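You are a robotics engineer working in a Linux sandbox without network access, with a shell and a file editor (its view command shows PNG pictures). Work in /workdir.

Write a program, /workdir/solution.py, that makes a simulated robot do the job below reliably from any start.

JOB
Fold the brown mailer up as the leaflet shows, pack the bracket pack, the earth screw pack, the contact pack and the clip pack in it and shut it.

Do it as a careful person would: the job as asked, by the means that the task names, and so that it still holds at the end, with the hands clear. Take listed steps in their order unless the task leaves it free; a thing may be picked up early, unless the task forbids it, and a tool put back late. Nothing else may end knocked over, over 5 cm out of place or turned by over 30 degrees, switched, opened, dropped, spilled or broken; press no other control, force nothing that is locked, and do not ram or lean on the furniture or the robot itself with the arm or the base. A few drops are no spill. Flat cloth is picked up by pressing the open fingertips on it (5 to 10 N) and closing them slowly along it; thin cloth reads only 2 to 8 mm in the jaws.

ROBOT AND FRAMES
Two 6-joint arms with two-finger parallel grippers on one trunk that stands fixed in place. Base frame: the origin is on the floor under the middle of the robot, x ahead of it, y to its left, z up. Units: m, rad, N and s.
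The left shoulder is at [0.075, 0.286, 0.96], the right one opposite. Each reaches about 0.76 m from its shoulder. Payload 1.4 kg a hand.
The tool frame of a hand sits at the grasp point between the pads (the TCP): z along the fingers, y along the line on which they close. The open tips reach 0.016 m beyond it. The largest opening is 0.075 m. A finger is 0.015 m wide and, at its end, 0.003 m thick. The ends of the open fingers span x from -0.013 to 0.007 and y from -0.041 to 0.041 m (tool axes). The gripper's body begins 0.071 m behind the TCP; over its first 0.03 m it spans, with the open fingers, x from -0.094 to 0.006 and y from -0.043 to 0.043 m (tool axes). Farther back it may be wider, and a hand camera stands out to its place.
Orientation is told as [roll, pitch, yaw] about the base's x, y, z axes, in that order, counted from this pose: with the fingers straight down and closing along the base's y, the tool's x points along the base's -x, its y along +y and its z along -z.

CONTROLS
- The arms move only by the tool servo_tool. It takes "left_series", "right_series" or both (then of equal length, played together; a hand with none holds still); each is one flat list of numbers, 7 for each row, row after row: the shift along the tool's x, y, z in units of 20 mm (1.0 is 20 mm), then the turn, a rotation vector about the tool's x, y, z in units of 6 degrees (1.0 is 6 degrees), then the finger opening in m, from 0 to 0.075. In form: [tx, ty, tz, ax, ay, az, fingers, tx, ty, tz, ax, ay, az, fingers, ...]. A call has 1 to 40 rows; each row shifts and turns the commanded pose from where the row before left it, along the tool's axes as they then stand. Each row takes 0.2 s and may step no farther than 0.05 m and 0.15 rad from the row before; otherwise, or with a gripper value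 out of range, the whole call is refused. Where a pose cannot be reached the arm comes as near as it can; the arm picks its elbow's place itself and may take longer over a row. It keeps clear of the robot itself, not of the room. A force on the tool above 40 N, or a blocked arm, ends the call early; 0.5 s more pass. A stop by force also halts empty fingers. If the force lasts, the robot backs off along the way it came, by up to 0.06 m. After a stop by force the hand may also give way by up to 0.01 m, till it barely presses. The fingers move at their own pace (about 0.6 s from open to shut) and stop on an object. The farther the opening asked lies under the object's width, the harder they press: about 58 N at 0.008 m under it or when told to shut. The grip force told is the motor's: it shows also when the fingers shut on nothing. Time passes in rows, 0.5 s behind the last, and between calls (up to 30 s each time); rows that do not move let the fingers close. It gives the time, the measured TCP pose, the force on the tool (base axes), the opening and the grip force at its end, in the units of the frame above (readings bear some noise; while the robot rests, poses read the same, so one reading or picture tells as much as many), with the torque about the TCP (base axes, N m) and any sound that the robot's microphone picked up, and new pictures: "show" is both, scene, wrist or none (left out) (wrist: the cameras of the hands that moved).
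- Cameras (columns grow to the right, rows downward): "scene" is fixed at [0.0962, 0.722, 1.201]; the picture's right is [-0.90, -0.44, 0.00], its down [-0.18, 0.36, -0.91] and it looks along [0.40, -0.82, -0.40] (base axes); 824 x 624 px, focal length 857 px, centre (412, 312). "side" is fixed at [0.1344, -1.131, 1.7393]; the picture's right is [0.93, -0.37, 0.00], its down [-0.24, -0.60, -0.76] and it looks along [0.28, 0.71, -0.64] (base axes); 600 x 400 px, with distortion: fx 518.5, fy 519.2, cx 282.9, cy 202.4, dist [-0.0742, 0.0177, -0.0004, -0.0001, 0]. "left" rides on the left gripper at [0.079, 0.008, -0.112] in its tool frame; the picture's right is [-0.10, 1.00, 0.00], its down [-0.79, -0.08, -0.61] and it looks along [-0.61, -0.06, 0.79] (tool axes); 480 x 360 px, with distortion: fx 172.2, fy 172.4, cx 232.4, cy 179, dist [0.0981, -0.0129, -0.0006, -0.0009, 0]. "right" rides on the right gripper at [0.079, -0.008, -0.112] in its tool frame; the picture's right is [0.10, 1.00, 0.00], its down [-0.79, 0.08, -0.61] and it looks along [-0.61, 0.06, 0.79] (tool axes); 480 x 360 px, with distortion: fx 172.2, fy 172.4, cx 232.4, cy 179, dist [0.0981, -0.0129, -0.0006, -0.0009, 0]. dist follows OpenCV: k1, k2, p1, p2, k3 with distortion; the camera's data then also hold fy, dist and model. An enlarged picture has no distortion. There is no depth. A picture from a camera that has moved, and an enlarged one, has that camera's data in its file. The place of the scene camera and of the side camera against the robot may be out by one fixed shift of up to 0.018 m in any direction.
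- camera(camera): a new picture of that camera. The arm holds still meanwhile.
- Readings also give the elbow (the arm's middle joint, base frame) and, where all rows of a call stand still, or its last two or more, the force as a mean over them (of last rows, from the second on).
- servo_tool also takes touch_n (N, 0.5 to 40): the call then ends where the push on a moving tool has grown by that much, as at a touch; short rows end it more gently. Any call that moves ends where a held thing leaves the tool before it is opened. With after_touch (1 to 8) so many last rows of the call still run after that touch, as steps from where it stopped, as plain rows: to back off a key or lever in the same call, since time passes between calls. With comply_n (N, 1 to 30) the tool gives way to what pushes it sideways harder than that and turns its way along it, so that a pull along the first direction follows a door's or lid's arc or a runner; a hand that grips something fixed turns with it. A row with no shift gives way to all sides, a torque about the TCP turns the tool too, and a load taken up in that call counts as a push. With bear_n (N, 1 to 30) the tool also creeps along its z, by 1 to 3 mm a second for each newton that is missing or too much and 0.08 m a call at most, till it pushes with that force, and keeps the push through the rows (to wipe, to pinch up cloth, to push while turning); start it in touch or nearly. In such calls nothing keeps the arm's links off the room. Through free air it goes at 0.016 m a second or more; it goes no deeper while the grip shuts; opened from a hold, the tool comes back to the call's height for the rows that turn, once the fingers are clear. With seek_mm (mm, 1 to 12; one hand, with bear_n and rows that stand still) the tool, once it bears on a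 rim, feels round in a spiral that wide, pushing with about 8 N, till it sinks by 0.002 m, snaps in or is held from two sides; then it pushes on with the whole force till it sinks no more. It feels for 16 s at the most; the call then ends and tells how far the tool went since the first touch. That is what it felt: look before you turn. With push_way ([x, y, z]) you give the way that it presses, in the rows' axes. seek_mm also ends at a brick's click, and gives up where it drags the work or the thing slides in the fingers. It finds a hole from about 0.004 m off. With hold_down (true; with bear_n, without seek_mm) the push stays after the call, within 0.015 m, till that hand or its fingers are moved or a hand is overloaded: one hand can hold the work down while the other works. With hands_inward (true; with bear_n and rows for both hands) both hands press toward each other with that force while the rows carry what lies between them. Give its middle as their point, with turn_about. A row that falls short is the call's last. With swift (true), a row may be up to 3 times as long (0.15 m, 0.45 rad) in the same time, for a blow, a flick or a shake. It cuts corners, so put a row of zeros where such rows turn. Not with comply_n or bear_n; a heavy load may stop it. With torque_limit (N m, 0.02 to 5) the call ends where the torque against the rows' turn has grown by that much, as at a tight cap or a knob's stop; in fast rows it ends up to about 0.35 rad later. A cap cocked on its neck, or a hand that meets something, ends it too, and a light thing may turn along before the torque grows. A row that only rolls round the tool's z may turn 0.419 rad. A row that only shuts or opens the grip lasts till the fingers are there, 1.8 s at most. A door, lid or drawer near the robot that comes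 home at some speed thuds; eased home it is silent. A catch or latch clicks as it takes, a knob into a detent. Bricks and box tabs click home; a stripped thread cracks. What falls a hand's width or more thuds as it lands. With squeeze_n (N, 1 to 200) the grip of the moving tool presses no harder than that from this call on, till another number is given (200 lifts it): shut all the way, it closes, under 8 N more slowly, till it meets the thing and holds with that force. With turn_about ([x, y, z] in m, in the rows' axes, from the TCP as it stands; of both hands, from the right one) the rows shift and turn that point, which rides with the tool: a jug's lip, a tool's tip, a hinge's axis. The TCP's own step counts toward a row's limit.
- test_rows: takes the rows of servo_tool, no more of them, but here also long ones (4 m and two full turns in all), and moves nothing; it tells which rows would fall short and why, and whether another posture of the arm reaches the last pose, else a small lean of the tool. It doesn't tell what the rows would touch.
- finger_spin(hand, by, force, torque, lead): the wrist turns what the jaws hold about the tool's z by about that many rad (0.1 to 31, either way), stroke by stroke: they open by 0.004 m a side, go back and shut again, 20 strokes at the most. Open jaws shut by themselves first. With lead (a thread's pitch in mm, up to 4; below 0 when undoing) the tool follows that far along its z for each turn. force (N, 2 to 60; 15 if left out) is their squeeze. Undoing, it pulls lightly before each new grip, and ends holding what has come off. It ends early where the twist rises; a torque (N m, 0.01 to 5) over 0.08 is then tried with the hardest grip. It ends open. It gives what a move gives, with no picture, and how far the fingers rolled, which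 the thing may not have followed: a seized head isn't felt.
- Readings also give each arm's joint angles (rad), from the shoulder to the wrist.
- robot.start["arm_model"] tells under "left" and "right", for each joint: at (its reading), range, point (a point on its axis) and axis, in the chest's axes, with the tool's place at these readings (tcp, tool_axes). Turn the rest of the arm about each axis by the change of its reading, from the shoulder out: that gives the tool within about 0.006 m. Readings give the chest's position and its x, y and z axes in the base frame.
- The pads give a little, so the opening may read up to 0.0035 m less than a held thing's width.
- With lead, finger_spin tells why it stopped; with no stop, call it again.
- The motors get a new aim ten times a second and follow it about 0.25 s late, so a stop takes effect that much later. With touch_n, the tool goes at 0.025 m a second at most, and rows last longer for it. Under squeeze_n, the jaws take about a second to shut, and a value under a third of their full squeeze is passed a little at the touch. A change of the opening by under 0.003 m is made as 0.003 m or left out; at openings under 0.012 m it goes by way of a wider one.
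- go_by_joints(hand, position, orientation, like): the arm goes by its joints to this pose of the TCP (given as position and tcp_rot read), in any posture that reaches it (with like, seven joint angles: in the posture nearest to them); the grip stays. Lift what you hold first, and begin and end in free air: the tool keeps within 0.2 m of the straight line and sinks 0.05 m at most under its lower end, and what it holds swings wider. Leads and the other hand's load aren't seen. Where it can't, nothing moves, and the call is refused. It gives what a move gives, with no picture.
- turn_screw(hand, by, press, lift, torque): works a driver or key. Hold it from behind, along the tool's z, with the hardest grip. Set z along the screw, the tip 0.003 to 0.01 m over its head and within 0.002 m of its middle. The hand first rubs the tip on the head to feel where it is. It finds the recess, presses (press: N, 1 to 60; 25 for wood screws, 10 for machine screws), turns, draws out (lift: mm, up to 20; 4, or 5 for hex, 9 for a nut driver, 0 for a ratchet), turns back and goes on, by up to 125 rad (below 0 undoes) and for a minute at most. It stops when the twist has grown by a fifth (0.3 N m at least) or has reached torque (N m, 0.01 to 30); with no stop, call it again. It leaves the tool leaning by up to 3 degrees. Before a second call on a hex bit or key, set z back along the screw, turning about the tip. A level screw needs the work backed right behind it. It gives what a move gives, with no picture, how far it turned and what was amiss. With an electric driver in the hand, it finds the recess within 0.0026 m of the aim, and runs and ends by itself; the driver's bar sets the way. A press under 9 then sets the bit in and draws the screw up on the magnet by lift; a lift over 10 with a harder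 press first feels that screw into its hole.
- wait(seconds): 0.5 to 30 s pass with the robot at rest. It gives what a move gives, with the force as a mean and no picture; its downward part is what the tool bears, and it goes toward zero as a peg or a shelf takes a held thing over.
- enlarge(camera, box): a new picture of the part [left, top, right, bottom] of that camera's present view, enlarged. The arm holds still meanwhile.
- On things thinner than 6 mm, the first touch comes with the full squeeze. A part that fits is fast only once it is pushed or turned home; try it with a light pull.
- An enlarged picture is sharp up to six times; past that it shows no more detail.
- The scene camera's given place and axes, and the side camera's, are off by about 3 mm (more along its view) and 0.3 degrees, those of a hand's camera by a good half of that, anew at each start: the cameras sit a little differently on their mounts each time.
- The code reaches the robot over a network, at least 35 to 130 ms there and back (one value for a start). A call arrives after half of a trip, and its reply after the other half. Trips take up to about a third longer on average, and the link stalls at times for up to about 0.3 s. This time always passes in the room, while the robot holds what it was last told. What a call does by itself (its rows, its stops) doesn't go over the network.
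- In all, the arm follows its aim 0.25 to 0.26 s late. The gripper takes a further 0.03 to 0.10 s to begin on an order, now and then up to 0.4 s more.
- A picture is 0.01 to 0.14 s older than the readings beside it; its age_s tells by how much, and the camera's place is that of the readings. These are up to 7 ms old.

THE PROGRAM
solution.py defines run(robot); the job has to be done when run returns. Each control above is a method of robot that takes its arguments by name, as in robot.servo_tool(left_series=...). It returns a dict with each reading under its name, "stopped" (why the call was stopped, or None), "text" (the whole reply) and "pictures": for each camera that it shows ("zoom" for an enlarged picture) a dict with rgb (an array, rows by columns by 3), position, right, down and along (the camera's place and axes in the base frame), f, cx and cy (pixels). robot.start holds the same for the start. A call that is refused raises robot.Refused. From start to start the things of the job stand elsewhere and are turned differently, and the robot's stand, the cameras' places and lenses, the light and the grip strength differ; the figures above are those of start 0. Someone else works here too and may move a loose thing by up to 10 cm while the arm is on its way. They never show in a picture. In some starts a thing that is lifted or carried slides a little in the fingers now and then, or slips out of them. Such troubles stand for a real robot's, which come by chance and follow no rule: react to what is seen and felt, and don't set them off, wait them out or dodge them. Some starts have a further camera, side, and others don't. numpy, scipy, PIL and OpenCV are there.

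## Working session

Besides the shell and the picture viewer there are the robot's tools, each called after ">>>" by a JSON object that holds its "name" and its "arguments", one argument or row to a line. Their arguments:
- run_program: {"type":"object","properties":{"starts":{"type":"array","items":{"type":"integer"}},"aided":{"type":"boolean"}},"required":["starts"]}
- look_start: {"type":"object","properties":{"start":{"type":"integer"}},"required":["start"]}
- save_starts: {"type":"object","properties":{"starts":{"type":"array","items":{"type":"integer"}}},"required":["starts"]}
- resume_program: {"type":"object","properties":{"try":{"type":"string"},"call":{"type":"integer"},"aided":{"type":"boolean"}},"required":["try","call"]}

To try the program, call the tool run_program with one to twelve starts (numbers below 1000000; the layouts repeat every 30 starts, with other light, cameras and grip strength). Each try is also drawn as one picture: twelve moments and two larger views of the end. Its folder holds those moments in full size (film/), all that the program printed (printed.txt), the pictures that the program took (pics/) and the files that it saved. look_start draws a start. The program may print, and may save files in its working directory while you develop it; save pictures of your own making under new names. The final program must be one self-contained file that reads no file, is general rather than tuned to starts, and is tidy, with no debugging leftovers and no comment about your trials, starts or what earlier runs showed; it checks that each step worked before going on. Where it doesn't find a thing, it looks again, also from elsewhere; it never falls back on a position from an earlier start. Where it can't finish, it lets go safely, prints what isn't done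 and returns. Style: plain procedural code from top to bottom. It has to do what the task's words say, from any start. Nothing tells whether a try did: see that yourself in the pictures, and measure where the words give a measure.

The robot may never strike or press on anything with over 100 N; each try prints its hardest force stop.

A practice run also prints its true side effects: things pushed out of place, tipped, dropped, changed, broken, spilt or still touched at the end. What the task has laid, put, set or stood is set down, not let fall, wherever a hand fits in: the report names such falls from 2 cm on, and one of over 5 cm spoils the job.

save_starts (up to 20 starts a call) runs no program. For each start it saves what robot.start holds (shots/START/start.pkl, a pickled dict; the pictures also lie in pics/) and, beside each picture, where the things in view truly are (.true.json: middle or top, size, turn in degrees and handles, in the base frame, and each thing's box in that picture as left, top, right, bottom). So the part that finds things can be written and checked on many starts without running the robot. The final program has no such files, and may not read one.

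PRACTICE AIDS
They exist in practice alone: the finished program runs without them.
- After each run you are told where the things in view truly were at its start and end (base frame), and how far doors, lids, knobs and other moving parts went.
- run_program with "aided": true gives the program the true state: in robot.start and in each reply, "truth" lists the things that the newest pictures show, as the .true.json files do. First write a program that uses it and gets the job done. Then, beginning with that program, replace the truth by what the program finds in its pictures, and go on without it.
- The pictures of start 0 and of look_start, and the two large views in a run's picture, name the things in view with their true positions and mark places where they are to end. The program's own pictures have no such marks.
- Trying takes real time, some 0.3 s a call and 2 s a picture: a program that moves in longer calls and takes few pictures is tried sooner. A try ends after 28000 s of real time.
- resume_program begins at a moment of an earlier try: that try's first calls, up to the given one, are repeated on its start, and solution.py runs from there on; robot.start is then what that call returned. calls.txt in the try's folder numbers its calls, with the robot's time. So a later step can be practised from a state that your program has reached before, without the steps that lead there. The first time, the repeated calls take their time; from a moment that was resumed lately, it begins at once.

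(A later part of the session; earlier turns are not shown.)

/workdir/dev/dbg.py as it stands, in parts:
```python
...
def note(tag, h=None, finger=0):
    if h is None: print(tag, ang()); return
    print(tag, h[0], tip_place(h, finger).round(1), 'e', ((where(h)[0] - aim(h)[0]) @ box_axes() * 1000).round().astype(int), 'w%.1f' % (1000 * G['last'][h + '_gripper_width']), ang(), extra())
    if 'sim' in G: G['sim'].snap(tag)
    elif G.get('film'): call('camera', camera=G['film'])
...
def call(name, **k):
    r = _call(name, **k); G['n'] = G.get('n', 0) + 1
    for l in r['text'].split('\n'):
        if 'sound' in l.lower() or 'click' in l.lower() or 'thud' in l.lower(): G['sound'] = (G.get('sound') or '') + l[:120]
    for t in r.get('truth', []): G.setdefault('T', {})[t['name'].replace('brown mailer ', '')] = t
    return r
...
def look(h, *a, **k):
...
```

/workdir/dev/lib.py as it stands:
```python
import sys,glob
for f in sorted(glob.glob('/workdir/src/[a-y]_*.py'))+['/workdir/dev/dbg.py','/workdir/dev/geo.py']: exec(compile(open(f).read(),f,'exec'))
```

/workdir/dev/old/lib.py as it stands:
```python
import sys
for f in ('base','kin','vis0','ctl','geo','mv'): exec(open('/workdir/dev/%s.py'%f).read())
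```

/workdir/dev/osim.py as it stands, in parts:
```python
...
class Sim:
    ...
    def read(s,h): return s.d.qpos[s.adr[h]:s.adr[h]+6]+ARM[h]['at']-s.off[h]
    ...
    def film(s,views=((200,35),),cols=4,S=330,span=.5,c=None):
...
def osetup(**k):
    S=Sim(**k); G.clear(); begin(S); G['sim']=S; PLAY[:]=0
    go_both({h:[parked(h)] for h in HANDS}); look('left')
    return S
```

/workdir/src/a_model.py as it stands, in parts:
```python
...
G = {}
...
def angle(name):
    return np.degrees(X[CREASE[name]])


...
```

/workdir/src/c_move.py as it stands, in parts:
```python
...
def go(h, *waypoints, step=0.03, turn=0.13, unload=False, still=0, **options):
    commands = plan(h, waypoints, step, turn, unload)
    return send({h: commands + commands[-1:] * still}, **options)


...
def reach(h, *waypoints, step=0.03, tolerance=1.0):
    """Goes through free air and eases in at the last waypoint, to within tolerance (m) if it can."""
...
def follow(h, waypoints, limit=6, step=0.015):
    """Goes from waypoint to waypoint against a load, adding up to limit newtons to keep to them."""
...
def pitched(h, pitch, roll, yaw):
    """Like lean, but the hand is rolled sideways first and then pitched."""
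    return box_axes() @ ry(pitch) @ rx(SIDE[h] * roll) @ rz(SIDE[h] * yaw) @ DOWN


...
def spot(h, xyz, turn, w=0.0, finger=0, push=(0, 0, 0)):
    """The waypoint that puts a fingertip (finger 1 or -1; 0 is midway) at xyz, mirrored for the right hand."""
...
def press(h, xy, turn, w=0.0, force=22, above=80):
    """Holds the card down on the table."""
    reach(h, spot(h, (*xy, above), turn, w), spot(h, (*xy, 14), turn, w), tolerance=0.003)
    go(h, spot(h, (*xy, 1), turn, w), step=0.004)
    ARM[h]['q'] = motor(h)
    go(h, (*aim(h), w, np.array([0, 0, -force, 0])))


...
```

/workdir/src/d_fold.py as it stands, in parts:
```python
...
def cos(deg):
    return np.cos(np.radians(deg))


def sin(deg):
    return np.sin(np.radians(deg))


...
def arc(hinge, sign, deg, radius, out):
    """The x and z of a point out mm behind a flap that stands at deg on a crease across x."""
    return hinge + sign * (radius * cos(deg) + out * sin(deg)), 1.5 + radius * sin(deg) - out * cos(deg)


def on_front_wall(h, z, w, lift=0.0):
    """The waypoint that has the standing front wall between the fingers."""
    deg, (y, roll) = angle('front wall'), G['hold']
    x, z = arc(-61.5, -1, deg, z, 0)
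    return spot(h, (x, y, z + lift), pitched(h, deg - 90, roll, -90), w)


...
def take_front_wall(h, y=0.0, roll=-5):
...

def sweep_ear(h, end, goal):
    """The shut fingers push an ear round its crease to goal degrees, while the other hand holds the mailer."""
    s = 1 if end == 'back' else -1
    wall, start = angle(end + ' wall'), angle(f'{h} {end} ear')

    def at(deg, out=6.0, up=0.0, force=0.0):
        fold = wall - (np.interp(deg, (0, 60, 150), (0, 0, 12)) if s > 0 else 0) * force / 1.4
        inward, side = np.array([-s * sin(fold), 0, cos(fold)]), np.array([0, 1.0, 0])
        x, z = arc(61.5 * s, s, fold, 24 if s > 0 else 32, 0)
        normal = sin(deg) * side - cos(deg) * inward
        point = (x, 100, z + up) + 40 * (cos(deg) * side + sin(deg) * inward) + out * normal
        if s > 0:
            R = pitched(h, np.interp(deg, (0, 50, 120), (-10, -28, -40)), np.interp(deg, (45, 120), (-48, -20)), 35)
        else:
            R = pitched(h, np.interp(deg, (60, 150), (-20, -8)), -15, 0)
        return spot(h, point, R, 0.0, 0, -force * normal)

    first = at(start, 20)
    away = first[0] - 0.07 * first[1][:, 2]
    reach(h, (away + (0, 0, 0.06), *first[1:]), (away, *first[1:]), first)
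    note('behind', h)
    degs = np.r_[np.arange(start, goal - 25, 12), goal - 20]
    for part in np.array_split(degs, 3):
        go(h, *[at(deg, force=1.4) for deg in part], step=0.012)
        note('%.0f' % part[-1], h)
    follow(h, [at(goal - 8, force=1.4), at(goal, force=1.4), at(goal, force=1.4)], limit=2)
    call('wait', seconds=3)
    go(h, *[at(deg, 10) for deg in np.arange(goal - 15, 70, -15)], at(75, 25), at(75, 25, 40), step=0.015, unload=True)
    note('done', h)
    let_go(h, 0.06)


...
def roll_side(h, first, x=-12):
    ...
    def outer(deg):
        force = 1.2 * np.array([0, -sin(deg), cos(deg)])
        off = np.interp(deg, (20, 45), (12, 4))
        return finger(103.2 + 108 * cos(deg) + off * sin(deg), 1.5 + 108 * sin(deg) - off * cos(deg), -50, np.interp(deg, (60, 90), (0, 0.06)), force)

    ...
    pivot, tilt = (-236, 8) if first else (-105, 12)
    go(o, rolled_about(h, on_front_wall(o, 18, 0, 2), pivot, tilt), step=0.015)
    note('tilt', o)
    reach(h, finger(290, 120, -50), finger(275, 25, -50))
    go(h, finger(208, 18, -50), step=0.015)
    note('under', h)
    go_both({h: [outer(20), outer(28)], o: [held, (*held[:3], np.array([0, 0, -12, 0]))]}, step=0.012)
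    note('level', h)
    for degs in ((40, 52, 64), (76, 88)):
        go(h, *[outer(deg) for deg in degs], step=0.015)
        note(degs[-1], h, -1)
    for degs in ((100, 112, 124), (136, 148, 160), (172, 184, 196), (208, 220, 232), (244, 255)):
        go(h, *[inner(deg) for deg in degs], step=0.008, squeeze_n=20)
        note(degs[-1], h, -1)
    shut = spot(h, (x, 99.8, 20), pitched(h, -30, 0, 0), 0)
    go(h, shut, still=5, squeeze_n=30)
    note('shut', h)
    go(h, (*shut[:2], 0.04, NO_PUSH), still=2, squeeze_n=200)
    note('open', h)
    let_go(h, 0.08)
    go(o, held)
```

>>> {"name": "resume_program", "arguments": {
  "try": "031_start20",
  "call": 251,
  "aided": true
}}

```text
start 20: the program ran to its end; ended at 464 s after 42 calls; force stops 0; side effects: none; picture: runs/032_start20/film.png
truly, at the start (base frame, m): brown mailer middle [0.391, 0.021, 0.741], turned -93.0 degrees; bracket pack middle [0.426, 0.355, 0.752], turned -137.0 degrees; brown mailer inside top [0.395, 0.021, 0.743], turned -93.0 degrees; earth screw pack middle [0.582, 0.207, 0.749], turned -159.0 degrees; contact pack middle [0.422, -0.367, 0.75], turned -88.0 degrees; clip pack middle [0.504, -0.269, 0.749], turned 121.0 degrees; brown mailer left front ear middle [0.306, 0.153, 0.741], turned to -0.0 degrees (shut 90.0, open 0.0); brown mailer front wall middle [0.298, 0.026, 0.741], turned to 0.0 degrees (shut 90.0, open 0.0); brown mailer left outer wall middle [0.398, 0.156, 0.741], turned to 0.0 degrees (shut 90.0, open 0.0); brown mailer right front ear middle [0.293, -0.101, 0.741], turned to -0.0 degrees (shut 90.0, open 0.0); brown mailer left wall top middle [0.399, 0.191, 0.741], turned to 0.0 degrees (shut 90.0, open 0.0); brown mailer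 right outer wall middle [0.384, -0.113, 0.741], turned to 0.0 degrees (shut 90.0, open 0.0); brown mailer right wall top middle [0.383, -0.148, 0.741], turned to 0.0 degrees (shut 90.0, open 0.0); brown mailer left inner wall middle [0.401, 0.225, 0.741], turned to 0.0 degrees (shut 90.0, open 0.0); brown mailer right inner wall middle [0.381, -0.182, 0.741], turned to 0.0 degrees (shut 90.0, open 0.0); brown mailer left back ear middle [0.489, 0.144, 0.741], turned to 0.0 degrees (shut 90.0, open 0.0)
truly, at the end (base frame, m): brown mailer middle [0.419, -0.008, 0.741], turned -94.0 degrees; bracket pack middle [0.426, 0.355, 0.752], turned -137.0 degrees; brown mailer inside top [0.423, -0.008, 0.743], turned -94.0 degrees; earth screw pack middle [0.579, 0.215, 0.749], turned -172.0 degrees; contact pack middle [0.422, -0.367, 0.75], turned -88.0 degrees; clip pack middle [0.507, -0.272, 0.749], turned 115.0 degrees; brown mailer left inner wall middle [0.427, 0.117, 0.823], turned to 54.9 degrees (shut 90.0, open 0.0); brown mailer left wall top middle [0.428, 0.134, 0.795], turned to 18.3 degrees (shut 90.0, open 0.0); brown mailer right front ear middle [0.375, -0.1, 0.775], turned to 100.3 degrees (shut 90.0, open 0.0); brown mailer left front ear middle [0.387, 0.089, 0.775], turned to 100.8 degrees (shut 90.0, open 0.0); brown mailer left outer wall middle [0.427, 0.114, 0.767], turned to 53.0 degrees (shut 90.0, open 0.0); brown mailer right wall top middle [0.409, -0.178, 0.742], turned to 1.2 degrees (shut 90.0, open 0.0); brown mailer right inner wall middle [0.406, -0.212, 0.744], turned to 1.2 degrees (shut 90.0, open 0.0); brown mailer right outer wall middle [0.411, -0.143, 0.742], turned to 0.3 degrees (shut 90.0, open 0.0); brown mailer left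 back ear middle [0.476, 0.09, 0.781], turned to 86.7 degrees (shut 90.0, open 0.0); brown mailer right lid wing middle [0.521, -0.13, 0.855], turned to 1.2 degrees (shut 90.0, open 0.0)
truly, parts that move: brown mailer left front ear turns from 90 (shut) to 0 (open) degrees: -0 at the start, -4.3 to 172 on the way, 100.8 at the end; brown mailer front wall turns from 90 (shut) to 0 (open) degrees: 0 at the start, 0 to 84.5 on the way, 83.4 at the end; brown mailer left outer wall turns from 90 (shut) to 0 (open) degrees: 0 at the start, 0 to 94.5 on the way, 53 at the end; brown mailer right front ear turns from 90 (shut) to 0 (open) degrees: -0 at the start, -4.3 to 172 on the way, 100.3 at the end; brown mailer left wall top turns from 90 (shut) to 0 (open) degrees: 0 at the start, 0 to 35 on the way, 18.3 at the end; brown mailer right outer wall turns from 90 (shut) to 0 (open) degrees: 0 at the start, 0 to 2.1 on the way, 0.3 at the end; brown mailer right wall top turns from 90 (shut) to 0 (open) degrees: 0 at the start, -0.4 to 2.5 on the way, 1.2 at the end; brown mailer left inner wall turns from 90 (shut) to 0 (open) degrees: 0 at the start, 0 to 98.6 on the way, 54.9 at the end
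grip r [-62.7  46.3  20.2] e [ 1 -1 -1] w2.1 bwa=59 fwa=84 lbea=93 lfea=101 rfea=100 | 415 -7 1 a-2 t0 
 look#0 l True 0.93 moved [1.7 0.6 0.3] fwa=84/84 bwa=59/59 li=8/? lfea=101/101 lbea=93/? rfea=100/100 rbea=93/-1
MARK held_left 258
tilt r [-62.4  55.   47.7] e [ 1 -5 -2] w2.3 bwa=59 fwa=76 lbea=93 lfea=101 rfea=100 rowa=2 rwto=2 | 415 -13 26 a-2 t10 
under l [ -9.4 211.3   9.8] e [  3   3 -10] w0.0 bwa=59 fwa=76 lbea=93 lfea=101 rfea=100 rowa=2 rwto=2 | 413 -11 27 a-2 t10 
level l [ -8.7 207.3  35.9] e [ 4  3 -9] w0.0 bwa=59 fwa=84 lbea=93 lfea=101 liwa=8 lowa=21 lwto=8 rfea=100 | 412 -2 1 a-2 t0 
64 l [ -8.3 156.   89.6] e [ 4  2 -9] w7.9 fwa=84 lbea=93 lfea=101 liwa=6 lowa=58 lwto=7 rfea=100 | 413 -2 1 a-2 t0 
88 l [-11.  111.9 108.1] e [ 2  1 -4] w56.6 fwa=84 lbea=93 lfea=101 liwa=6 lowa=84 lwto=7 rfea=100 | 413 -2 1 a-2 t0 
124 l [ -8.7  81.4 107. ] e [4 3 2] w60.3 fwa=84 lbea=96 lfea=116 liwa=13 lowa=92 lwto=19 rfea=100 | 413 -2 1 a-2 t0 
160 l [-8.7 65.1 81.8] e [ 4  4 -3] w54.3 fwa=84 lbea=99 lfea=124 liwa=41 lowa=92 lwto=35 rfea=100 | 413 -2 0 a-2 t0 
196 l [-6.4 57.4 72.7] e [ 6  0 11] w48.8 bwa=60 fwa=84 lbea=100 lfea=160 liwa=73 lowa=94 lwto=18 rfea=100 | 413 -2 0 a-2 t0 
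232 l [-1.2 56.3 68.7] e [12 -9 31] w42.9 bwa=61 fwa=84 lbea=99 lfea=159 liwa=86 lowa=94 lwto=11 rfea=100 | 415 -6 0 a-3 t0 
255 l [ 7.4 57.2 66.7] e [ 20 -17  38] w39.5 bwa=62 fwa=83 lbea=98 lfea=136 liwa=93 lowa=94 lwto=9 rfea=100 | 420 -9 0 a-4 t0 
shut l [ 9.5 79.5 63.3] e [ 20 -19  40] w36.7 bwa=63 fwa=83 lbea=96 lfea=130 liwa=99 lowa=93 lwto=7 rfea=100 | 420 -9 0 a-4 t0 
open l [12.6 79.2 61.8] e [ 23 -19  39] w41.2 bwa=63 fwa=83 lbea=96 lfea=123 liwa=97 lowa=93 lwto=10 rfea=100 | 420 -9 0 a-4 t0 
 look#1 l True 0.65 moved [-8.9 -7.6 -0.3] fwa=84/84 bwa=90/64 li=8/? lfea=90/101 lbea=86/? lowa=90/53 lwto=93/18 liwa=93/55 rfea=100/100 rbea=93/-1
side bwa=64 fwa=84 lfea=101 liwa=55 lowa=53 lwto=18 rfea=100 | 419 -8 0 a-4 t0
 look#2 r True 0.59 moved [1.9 7.4 0.1] fwa=84/? bwa=89/? li=8/? lfea=90/101 lbea=86/87 lowa=89/53 lwto=93/18 liwa=93/55 rfea=100/100 rbea=93/?
 look#3 l True 0.62 moved [-0.8 -3.5  0.4] fwa=84/? bwa=89/? li=7/? lfea=90/101 lbea=84/87 lowa=89/53 lwto=94/18 liwa=94/55 rfea=100/100 rbea=93/?
left lbea=87 lfea=101 liwa=55 lowa=53 lwto=18 rfea=100 | 419 -8 0 a-4 t0
MARK side_left 293
```

```bash
cd /workdir; python - <<'EOF'
s=open('src/d_fold.py').read()
s=s.replace('''def on_front_wall(h, z, w, lift=0.0):
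    """The waypoint that has the standing front wall between the fingers."""
    deg, (y, roll) = angle('front wall'), G['hold']
''','''def on_front_wall(h, z, w, lift=0.0, deg=None):
    """The waypoint that has the standing front wall between the fingers."""
    deg, (y, roll) = deg or angle('front wall'), G['hold']
''')
s=s.replace('''def sweep_ear(''','''def push_back_wall(h, goal, seconds):
    """The shut fingers reach behind the lid and push it and the back wall forward to goal degrees."""
    start = angle('back wall') + 0.3 * angle('lid')

    def at(deg, out=7.0, y=72.0, force=0.0):
        x, z = arc(61.5, 1, deg, 95, out)
        R = pitched(h, np.interp(deg, (55, 80, 140), (22, 5, -25)), np.interp(deg, (95, 140), (-52, -35)), 35)
        return spot(h, (x, y, z), R, 0.0, 0, force * np.array([-sin(deg), 0, cos(deg)]))

    reach(h, spot(h, (60, 230, 190), (-40, -10, 20)), at(start, 30, 175), at(start, 25))
    note('behind', h)
    go(h, *[at(deg, force=1.0) for deg in np.r_[np.arange(start, goal - 12, 10), goal - 8]], step=0.015)
    note('push', h)
    follow(h, [at(goal, force=1.0)] * 2, limit=3)
    call('wait', seconds=seconds)
    go(h, *[at(deg) for deg in np.arange(goal - 8, 86, -10)], at(86, 28), at(86, 30, 175), step=0.02, unload=True)
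    go(h, spot(h, (60, 230, 190), (-40, -10, 20)))
    note('done', h)


def sweep_ear(''')
s=s.replace("(0, 0, 12)) if s > 0 else 0) * force / 1.4","(0, 0, 10)) if s > 0 else 0) * force / 0.8").replace("force=1.4","force=0.8")
s=s.replace('''    for degs in ((40, 52, 64), (76, 88)):
        go(h, *[outer(deg) for deg in degs], step=0.015)
        note(degs[-1], h, -1)
''','''    for degs in ((40, 52, 64), (76, 88)):
        go(h, *[outer(deg) for deg in degs], step=0.015)
        note(degs[-1], h, -1)
        if degs[0] == 40:
            go(o, (*on_front_wall(o, 18, 0, deg=92)[:3], np.array([0, 0, -12, 0])))
''')
open('src/d_fold.py','w').write(s)
EOF
cat > /tmp/t.py <<'EOF'
exec(open('/workdir/dev/lib.py').read()); exec(open('/workdir/dev/osim.py').read())
S=osetup(box=(.415,0,0),mu=.6,folds={'front wall':82,'back wall':float(sys.argv[1]),'lid':6})
if sys.argv[2]=='1':
    press('right',(-30,203),(0,-15,0),.048,above=100); push_back_wall('left',152,5)
else:
    take_front_wall('right',45,-25); look('left'); push_back_wall('left',100,1)
S.film(((140,30),),4,380,.6)
EOF
(python /tmp/t.py 82 1; python /tmp/t.py 66 0) | sed 's/r.f[-+]1.[01]>fw:[0-9]* *//g; s/r[bf]ea=9. //g' | cut -c1-240
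```

```text
behind l [99.9 71.9 95.1] e [0 0 0] w0.0 bwa=79 fwa=82 li=6 | 415 0 0 a0 t0  :: l.f+1.2>llw:0 r.f+1.0>riw:30 r.f-1.0>riw:17
push l [-10.9  72.2  64.5] e [0 0 0] w0.0 bwa=139 fwa=82 li=10 | 414 0 0 a0 t0  :: l.f+1.0>lid:1 l.f+1.2>llw:1 r.f+1.0>riw:25 r.f-1.0>riw:16
follow l [-15.6  72.   56.7] e [3 0 3] w0.0 bwa=143 fwa=82 lbea=-2 li=13 rbea=-2 | 414 0 0 a0 t0  :: l.f+1.0>lid:2 r.f+1.0>riw:22 r.f-1.0>riw:15
follow l [-15.6  71.8  55.2] e [3 0 2] w0.0 bwa=144 fwa=82 lbea=-3 li=13 rbea=-3 | 414 0 0 a0 t0  :: l.f+1.0>lid:3 r.f+1.0>riw:24 r.f-1.0>riw:16
done l [ 60.1 229.8 191.1] e [0 0 0] w0.0 bwa=80 fwa=82 li=6 | 414 0 0 a0 t0  :: l.f+1.0>lid:3 l.f+1.2>llw:1 l.l5.0>llw:1 r.f+1.0>riw:26 r.f-1.0>riw:17
grip r [-63.6  44.8  21.1] e [0 0 0] w2.7 bwa=60 fwa=82 li=5 | 416 1 0 a0 t0  :: 
behind l [127.6  71.8  76.6] e [0 0 0] w0.0 bwa=65 fwa=81 li=6 | 416 2 0 a1 t0  SHORT 14 TIGHT l3:0.35 l4:0.07 :: l.f+1.2>llw:1 
push l [62.2 70.7 99.6] e [-3 -1  0] w0.0 bwa=94 fwa=82 llwi=2 li=9 | 416 2 1 a1 t0  SHORT 50 TIGHT l3:0.35 l4:0.15 :: l.f+1.2>llw:1 
follow l [51.7 71.9 99.1] e [0 0 0] w0.0 bwa=98 fwa=83 llwi=4 li=9 | 416 2 2 a1 t2  :: l.f+1.2>llw:1 r.l3.2>tf:0
follow l [51.7 72.  99. ] e [0 0 0] w0.0 bwa=98 fwa=83 llwi=4 li=9 | 416 2 2 a1 t2  :: l.f+1.2>llw:1 r.l3.2>tf:0
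done l [ 59.9 229.8 191.1] e [0 0 0] w0.0 bwa=60 fwa=81 li=5 | 416 3 0 a1 t0  :: l.f+1.0>llw:0 l.f+1.1>llw:0 l.f+1.2>llw:1 l.f-1.0>llw:0 r.l3.2>tf:0
```

```bash
cd /workdir; wc -l src/*.py dev/*.py; cat src/a_model.py
```

```text
  204 src/a_model.py
  215 src/b_see.py
  163 src/c_move.py
  283 src/d_fold.py
   89 dev/dbg.py
    6 dev/e13.py
   14 dev/e14.py
    8 dev/e15.py
   12 dev/e16.py
    8 dev/e17.py
   12 dev/e18.py
   15 dev/e19.py
   39 dev/geo.py
    2 dev/lib.py
    7 dev/mk.py
    7 dev/mont.py
   43 dev/opt.py
  165 dev/osim.py
 1292 total
import cv2
import numpy as np
from scipy.spatial.transform import Rotation

HANDS = ('left', 'right')
SIDE = {'left': 1, 'right': -1}
OTHER = {'left': 'right', 'right': 'left'}
DOWN = np.diag([-1.0, 1.0, -1.0])
TABLE = 0.740
OPEN = 0.075
G = {}
ARM = {}


# ---------------------------------------------------------------- geometry

def expr(v):
    return cv2.Rodrigues(np.asarray(v, float))[0]


def logr(R):
    return Rotation.from_matrix(R).as_rotvec()


def rx(deg):
    return expr([np.radians(deg), 0, 0])


def ry(deg):
    return expr([0, np.radians(deg), 0])


def rz(deg):
    return expr([0, 0, np.radians(deg)])


def square(M):
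    u, _, v = np.linalg.svd(np.array(M, float).T)
    return u @ v


# ---------------------------------------------------------------- the mailer
# Box frame, in mm: origin under the middle of the base, x towards the lid, y to the left.

def rect(x0, x1, y0, y1):
    return [(x0, y0), (x1, y0), (x1, y1), (x0, y1)]


def die_cut():
    """Each panel of the flat blank: parent, point and axis of its crease, outline."""
    tuck = [(244.2, 87), (282, 87), (293, 84), (301, 76), (304, 65)]
    cut = {'base': (None, (0, 0), (0, 0, 1), rect(-61.5, 61.5, -103.2, 103.2)),
           'front wall': ('base', (-61.5, 0), (0, 1, 0), rect(-124.6, -61.5, -100, 100)),
           'back wall': ('base', (61.5, 0), (0, -1, 0), rect(61.5, 124.6, -100, 100)),
           'lid': ('back wall', (124.6, 0), (0, -1, 0), rect(124.6, 244.2, -92.3, 92.3)),
           'tuck flap': ('lid', (244.2, 0), (0, -1, 0), tuck + [(x, -y) for x, y in tuck[::-1]])}
    ear = [(65.5, 100), (122.8, 100), (121, 134), (107.5, 156.8), (69, 156.8), (65.5, 153)]
    wing = [(127, 92.2), (131, 106), (141, 120), (158, 133.5), (180, 146), (220.5, 146), (238.5, 92.2)]
    for h, g in SIDE.items():
        for name, parent, y0, outline in (
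                ('front ear', 'front wall', 100, [(-x, y) for x, y in ear]),
                ('back ear', 'back wall', 100, ear),
                ('outer wall', 'base', 103.2, rect(-63.5, 63.5, 103.2, 166.3)),
                ('wall top', h + ' outer wall', 166.3, rect(-59.5, 59.5, 166.3, 173)),
                ('inner wall', h + ' wall top', 173, [(-59.5, 173), (59.5, 173), (56, 233.5), (-56, 233.5)]),
                ('lid wing', 'lid', 92.2, wing)):
            cut[h + ' ' + name] = (parent, (0, g * y0), (g, 0, 0), [(x, g * y) for x, y in outline])
    return cut


PANELS = die_cut()

# The estimate X (covariance G['cov']): the base's x, y and yaw, the angle of each crease, and for each
# arm its joint offsets, its shift, its camera's mount and the slack left at its latest picture.
BOX = [0, 1, 2]
CREASE = {name: 2 + i for i, name in enumerate(PANELS) if i}
FIRST = {h: 19 + 21 * i for i, h in enumerate(HANDS)}
ARM_SIGMA = np.repeat([0.035, 0.035, 0.012, 0.0012, 0.003, 0.0006, 0.002], 3)
X = np.zeros(61)


def frames(x):
    """For each panel the rotation and shift that take its flat mid-plane (m) to the base frame."""
    out = {'base': (expr([0, 0, x[2]]), np.array([x[0], x[1], TABLE + 0.0015]))}
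    for name, i in CREASE.items():
        parent, point, axis, _ = PANELS[name]
        R, t = out[parent]
        Q, c = expr(np.multiply(axis, x[i])), np.array([*point, 0]) / 1000
        out[name] = R @ Q, t + R @ (c - Q @ c)
    return out


def angle(name):
    return np.degrees(X[CREASE[name]])


def box_axes():
    return expr([0, 0, X[2]])


def to_world(xyz):
    return np.array([X[0], X[1], TABLE]) + box_axes() @ xyz / 1000


def to_box(p):
    return (p - [X[0], X[1], TABLE]) @ box_axes() * 1000


# ---------------------------------------------------------------- the arms

JOINTS = [0, 1, 3, 4, 5, 6]
STIFFNESS = np.array([80, 80, 80, 10, 10, 10.0])
LAG = np.array([8, 27, 16, 24, 21, 15]) * 1e-3
PLAY = np.array([3, 2, 1, 3, 2.5, 3]) * 1e-3


def load_arms(start):
    chest = np.array(start['chest position'])
    for h in HANDS:
        m = start['arm_model'][h]
        axis = np.array(m['axis'])[JOINTS]
        ARM[h] = dict(at=np.array(m['at'])[JOINTS], range=np.array(m['range'])[JOINTS],
                      point=np.array(m['point'])[JOINTS] + chest, tcp=np.array(m['tcp']) + chest,
                      axis=axis / np.linalg.norm(axis, axis=1)[:, None], R=square(m['tool_axes']))


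def fk(h, q, more=False):
    """Tool pose at these joint angles; with more, also the Jacobian and the joints' places."""
    a = ARM[h]
    R, t, axes, points = np.eye(3), np.zeros(3), [], []
    for w, c, d in zip(a['axis'], a['point'], q - a['at']):
        axes.append(R @ w)
        points.append(R @ c + t)
        Q = expr(w * d)
        R, t = R @ Q, t + R @ (c - Q @ c)
    p = R @ a['tcp'] + t
    if not more:
        return p, R @ a['R']
    axes, points = np.array(axes), np.array(points)
    return p, R @ a['R'], np.vstack([np.cross(axes, p - points).T, axes.T]), points


def ik(h, p, R, q, spare=0.0):
    """Joint angles near q for a tool pose, keeping spare rad off the joints' ends, and how far they fall short."""
    low, high = ARM[h]['range'].T + spare * np.array([[1, 1, 5, 1, 1, 1], [-1] * 6])
    q = np.clip(q, low, high)
    for _ in range(60):
        p0, R0, J, _ = fk(h, q, True)
        e = np.r_[p - p0, 0.1 * logr(R @ R0.T)]
        J[3:] *= 0.1
        pull = J.T @ e
        J[:, ((q <= low) & (pull < 0)) | ((q >= high) & (pull > 0))] = 0
        d = np.linalg.solve(J.T @ J + (1e-6 + 0.01 * e @ e) * np.eye(6), J.T @ e)
        q = np.clip(q + d / max(1, np.abs(d).max() / 0.3), low, high)
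        if np.abs(d).max() < 2e-5:
            break
    return q, np.linalg.norm(e)


def read(h):
    r = G['last']
    return np.array(r[h + '_position'], float), Rotation.from_euler('xyz', r[h + '_tcp_rot']).as_matrix() @ DOWN


def motor(h):
    return ik(h, *read(h), np.array(G['last'][h + '_joint angles'])[JOINTS])[0]


def true_pose(h, q, x=X):
    """Where the tool really is at these motor angles."""
    e = x[FIRST[h]:]
    p, R = fk(h, q + e[:6] - PLAY * ARM[h]['way'])
    return p + e[6:9] + e[15:18], expr(e[18:21]) @ R


def motor_for(h, p, R, q):
    e = X[FIRST[h]:]
    slack = e[:6] - PLAY * ARM[h]['way']
    q, short = ik(h, p - e[6:9] - e[15:18], expr(-e[18:21]) @ R, q + slack, 0.07)
    return q - slack, short


def where(h):
    return true_pose(h, motor(h))


def aim(h):
    return true_pose(h, ARM[h]['q'])


def call(name, **args):
    reply = getattr(G['robot'], name)(**args)
    G['last'].update(reply)
    return reply


def begin(robot):
    G.update(robot=robot, last=dict(robot.start))
    load_arms(robot.start)
    X[:] = 0
    G['cov'] = np.diag(np.r_[0.02, 0.02, 0.05, [0.003] * 16, ARM_SIGMA, ARM_SIGMA] ** 2)
    for h, a in ARM.items():
        a.update(cmd=read(h), q=motor(h), way=np.zeros(6), bias=np.zeros(6), lag=LAG, load=np.zeros(6), push=np.zeros(4),
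                 w=min(OPEN, robot.start[h + '_gripper_width']))
```

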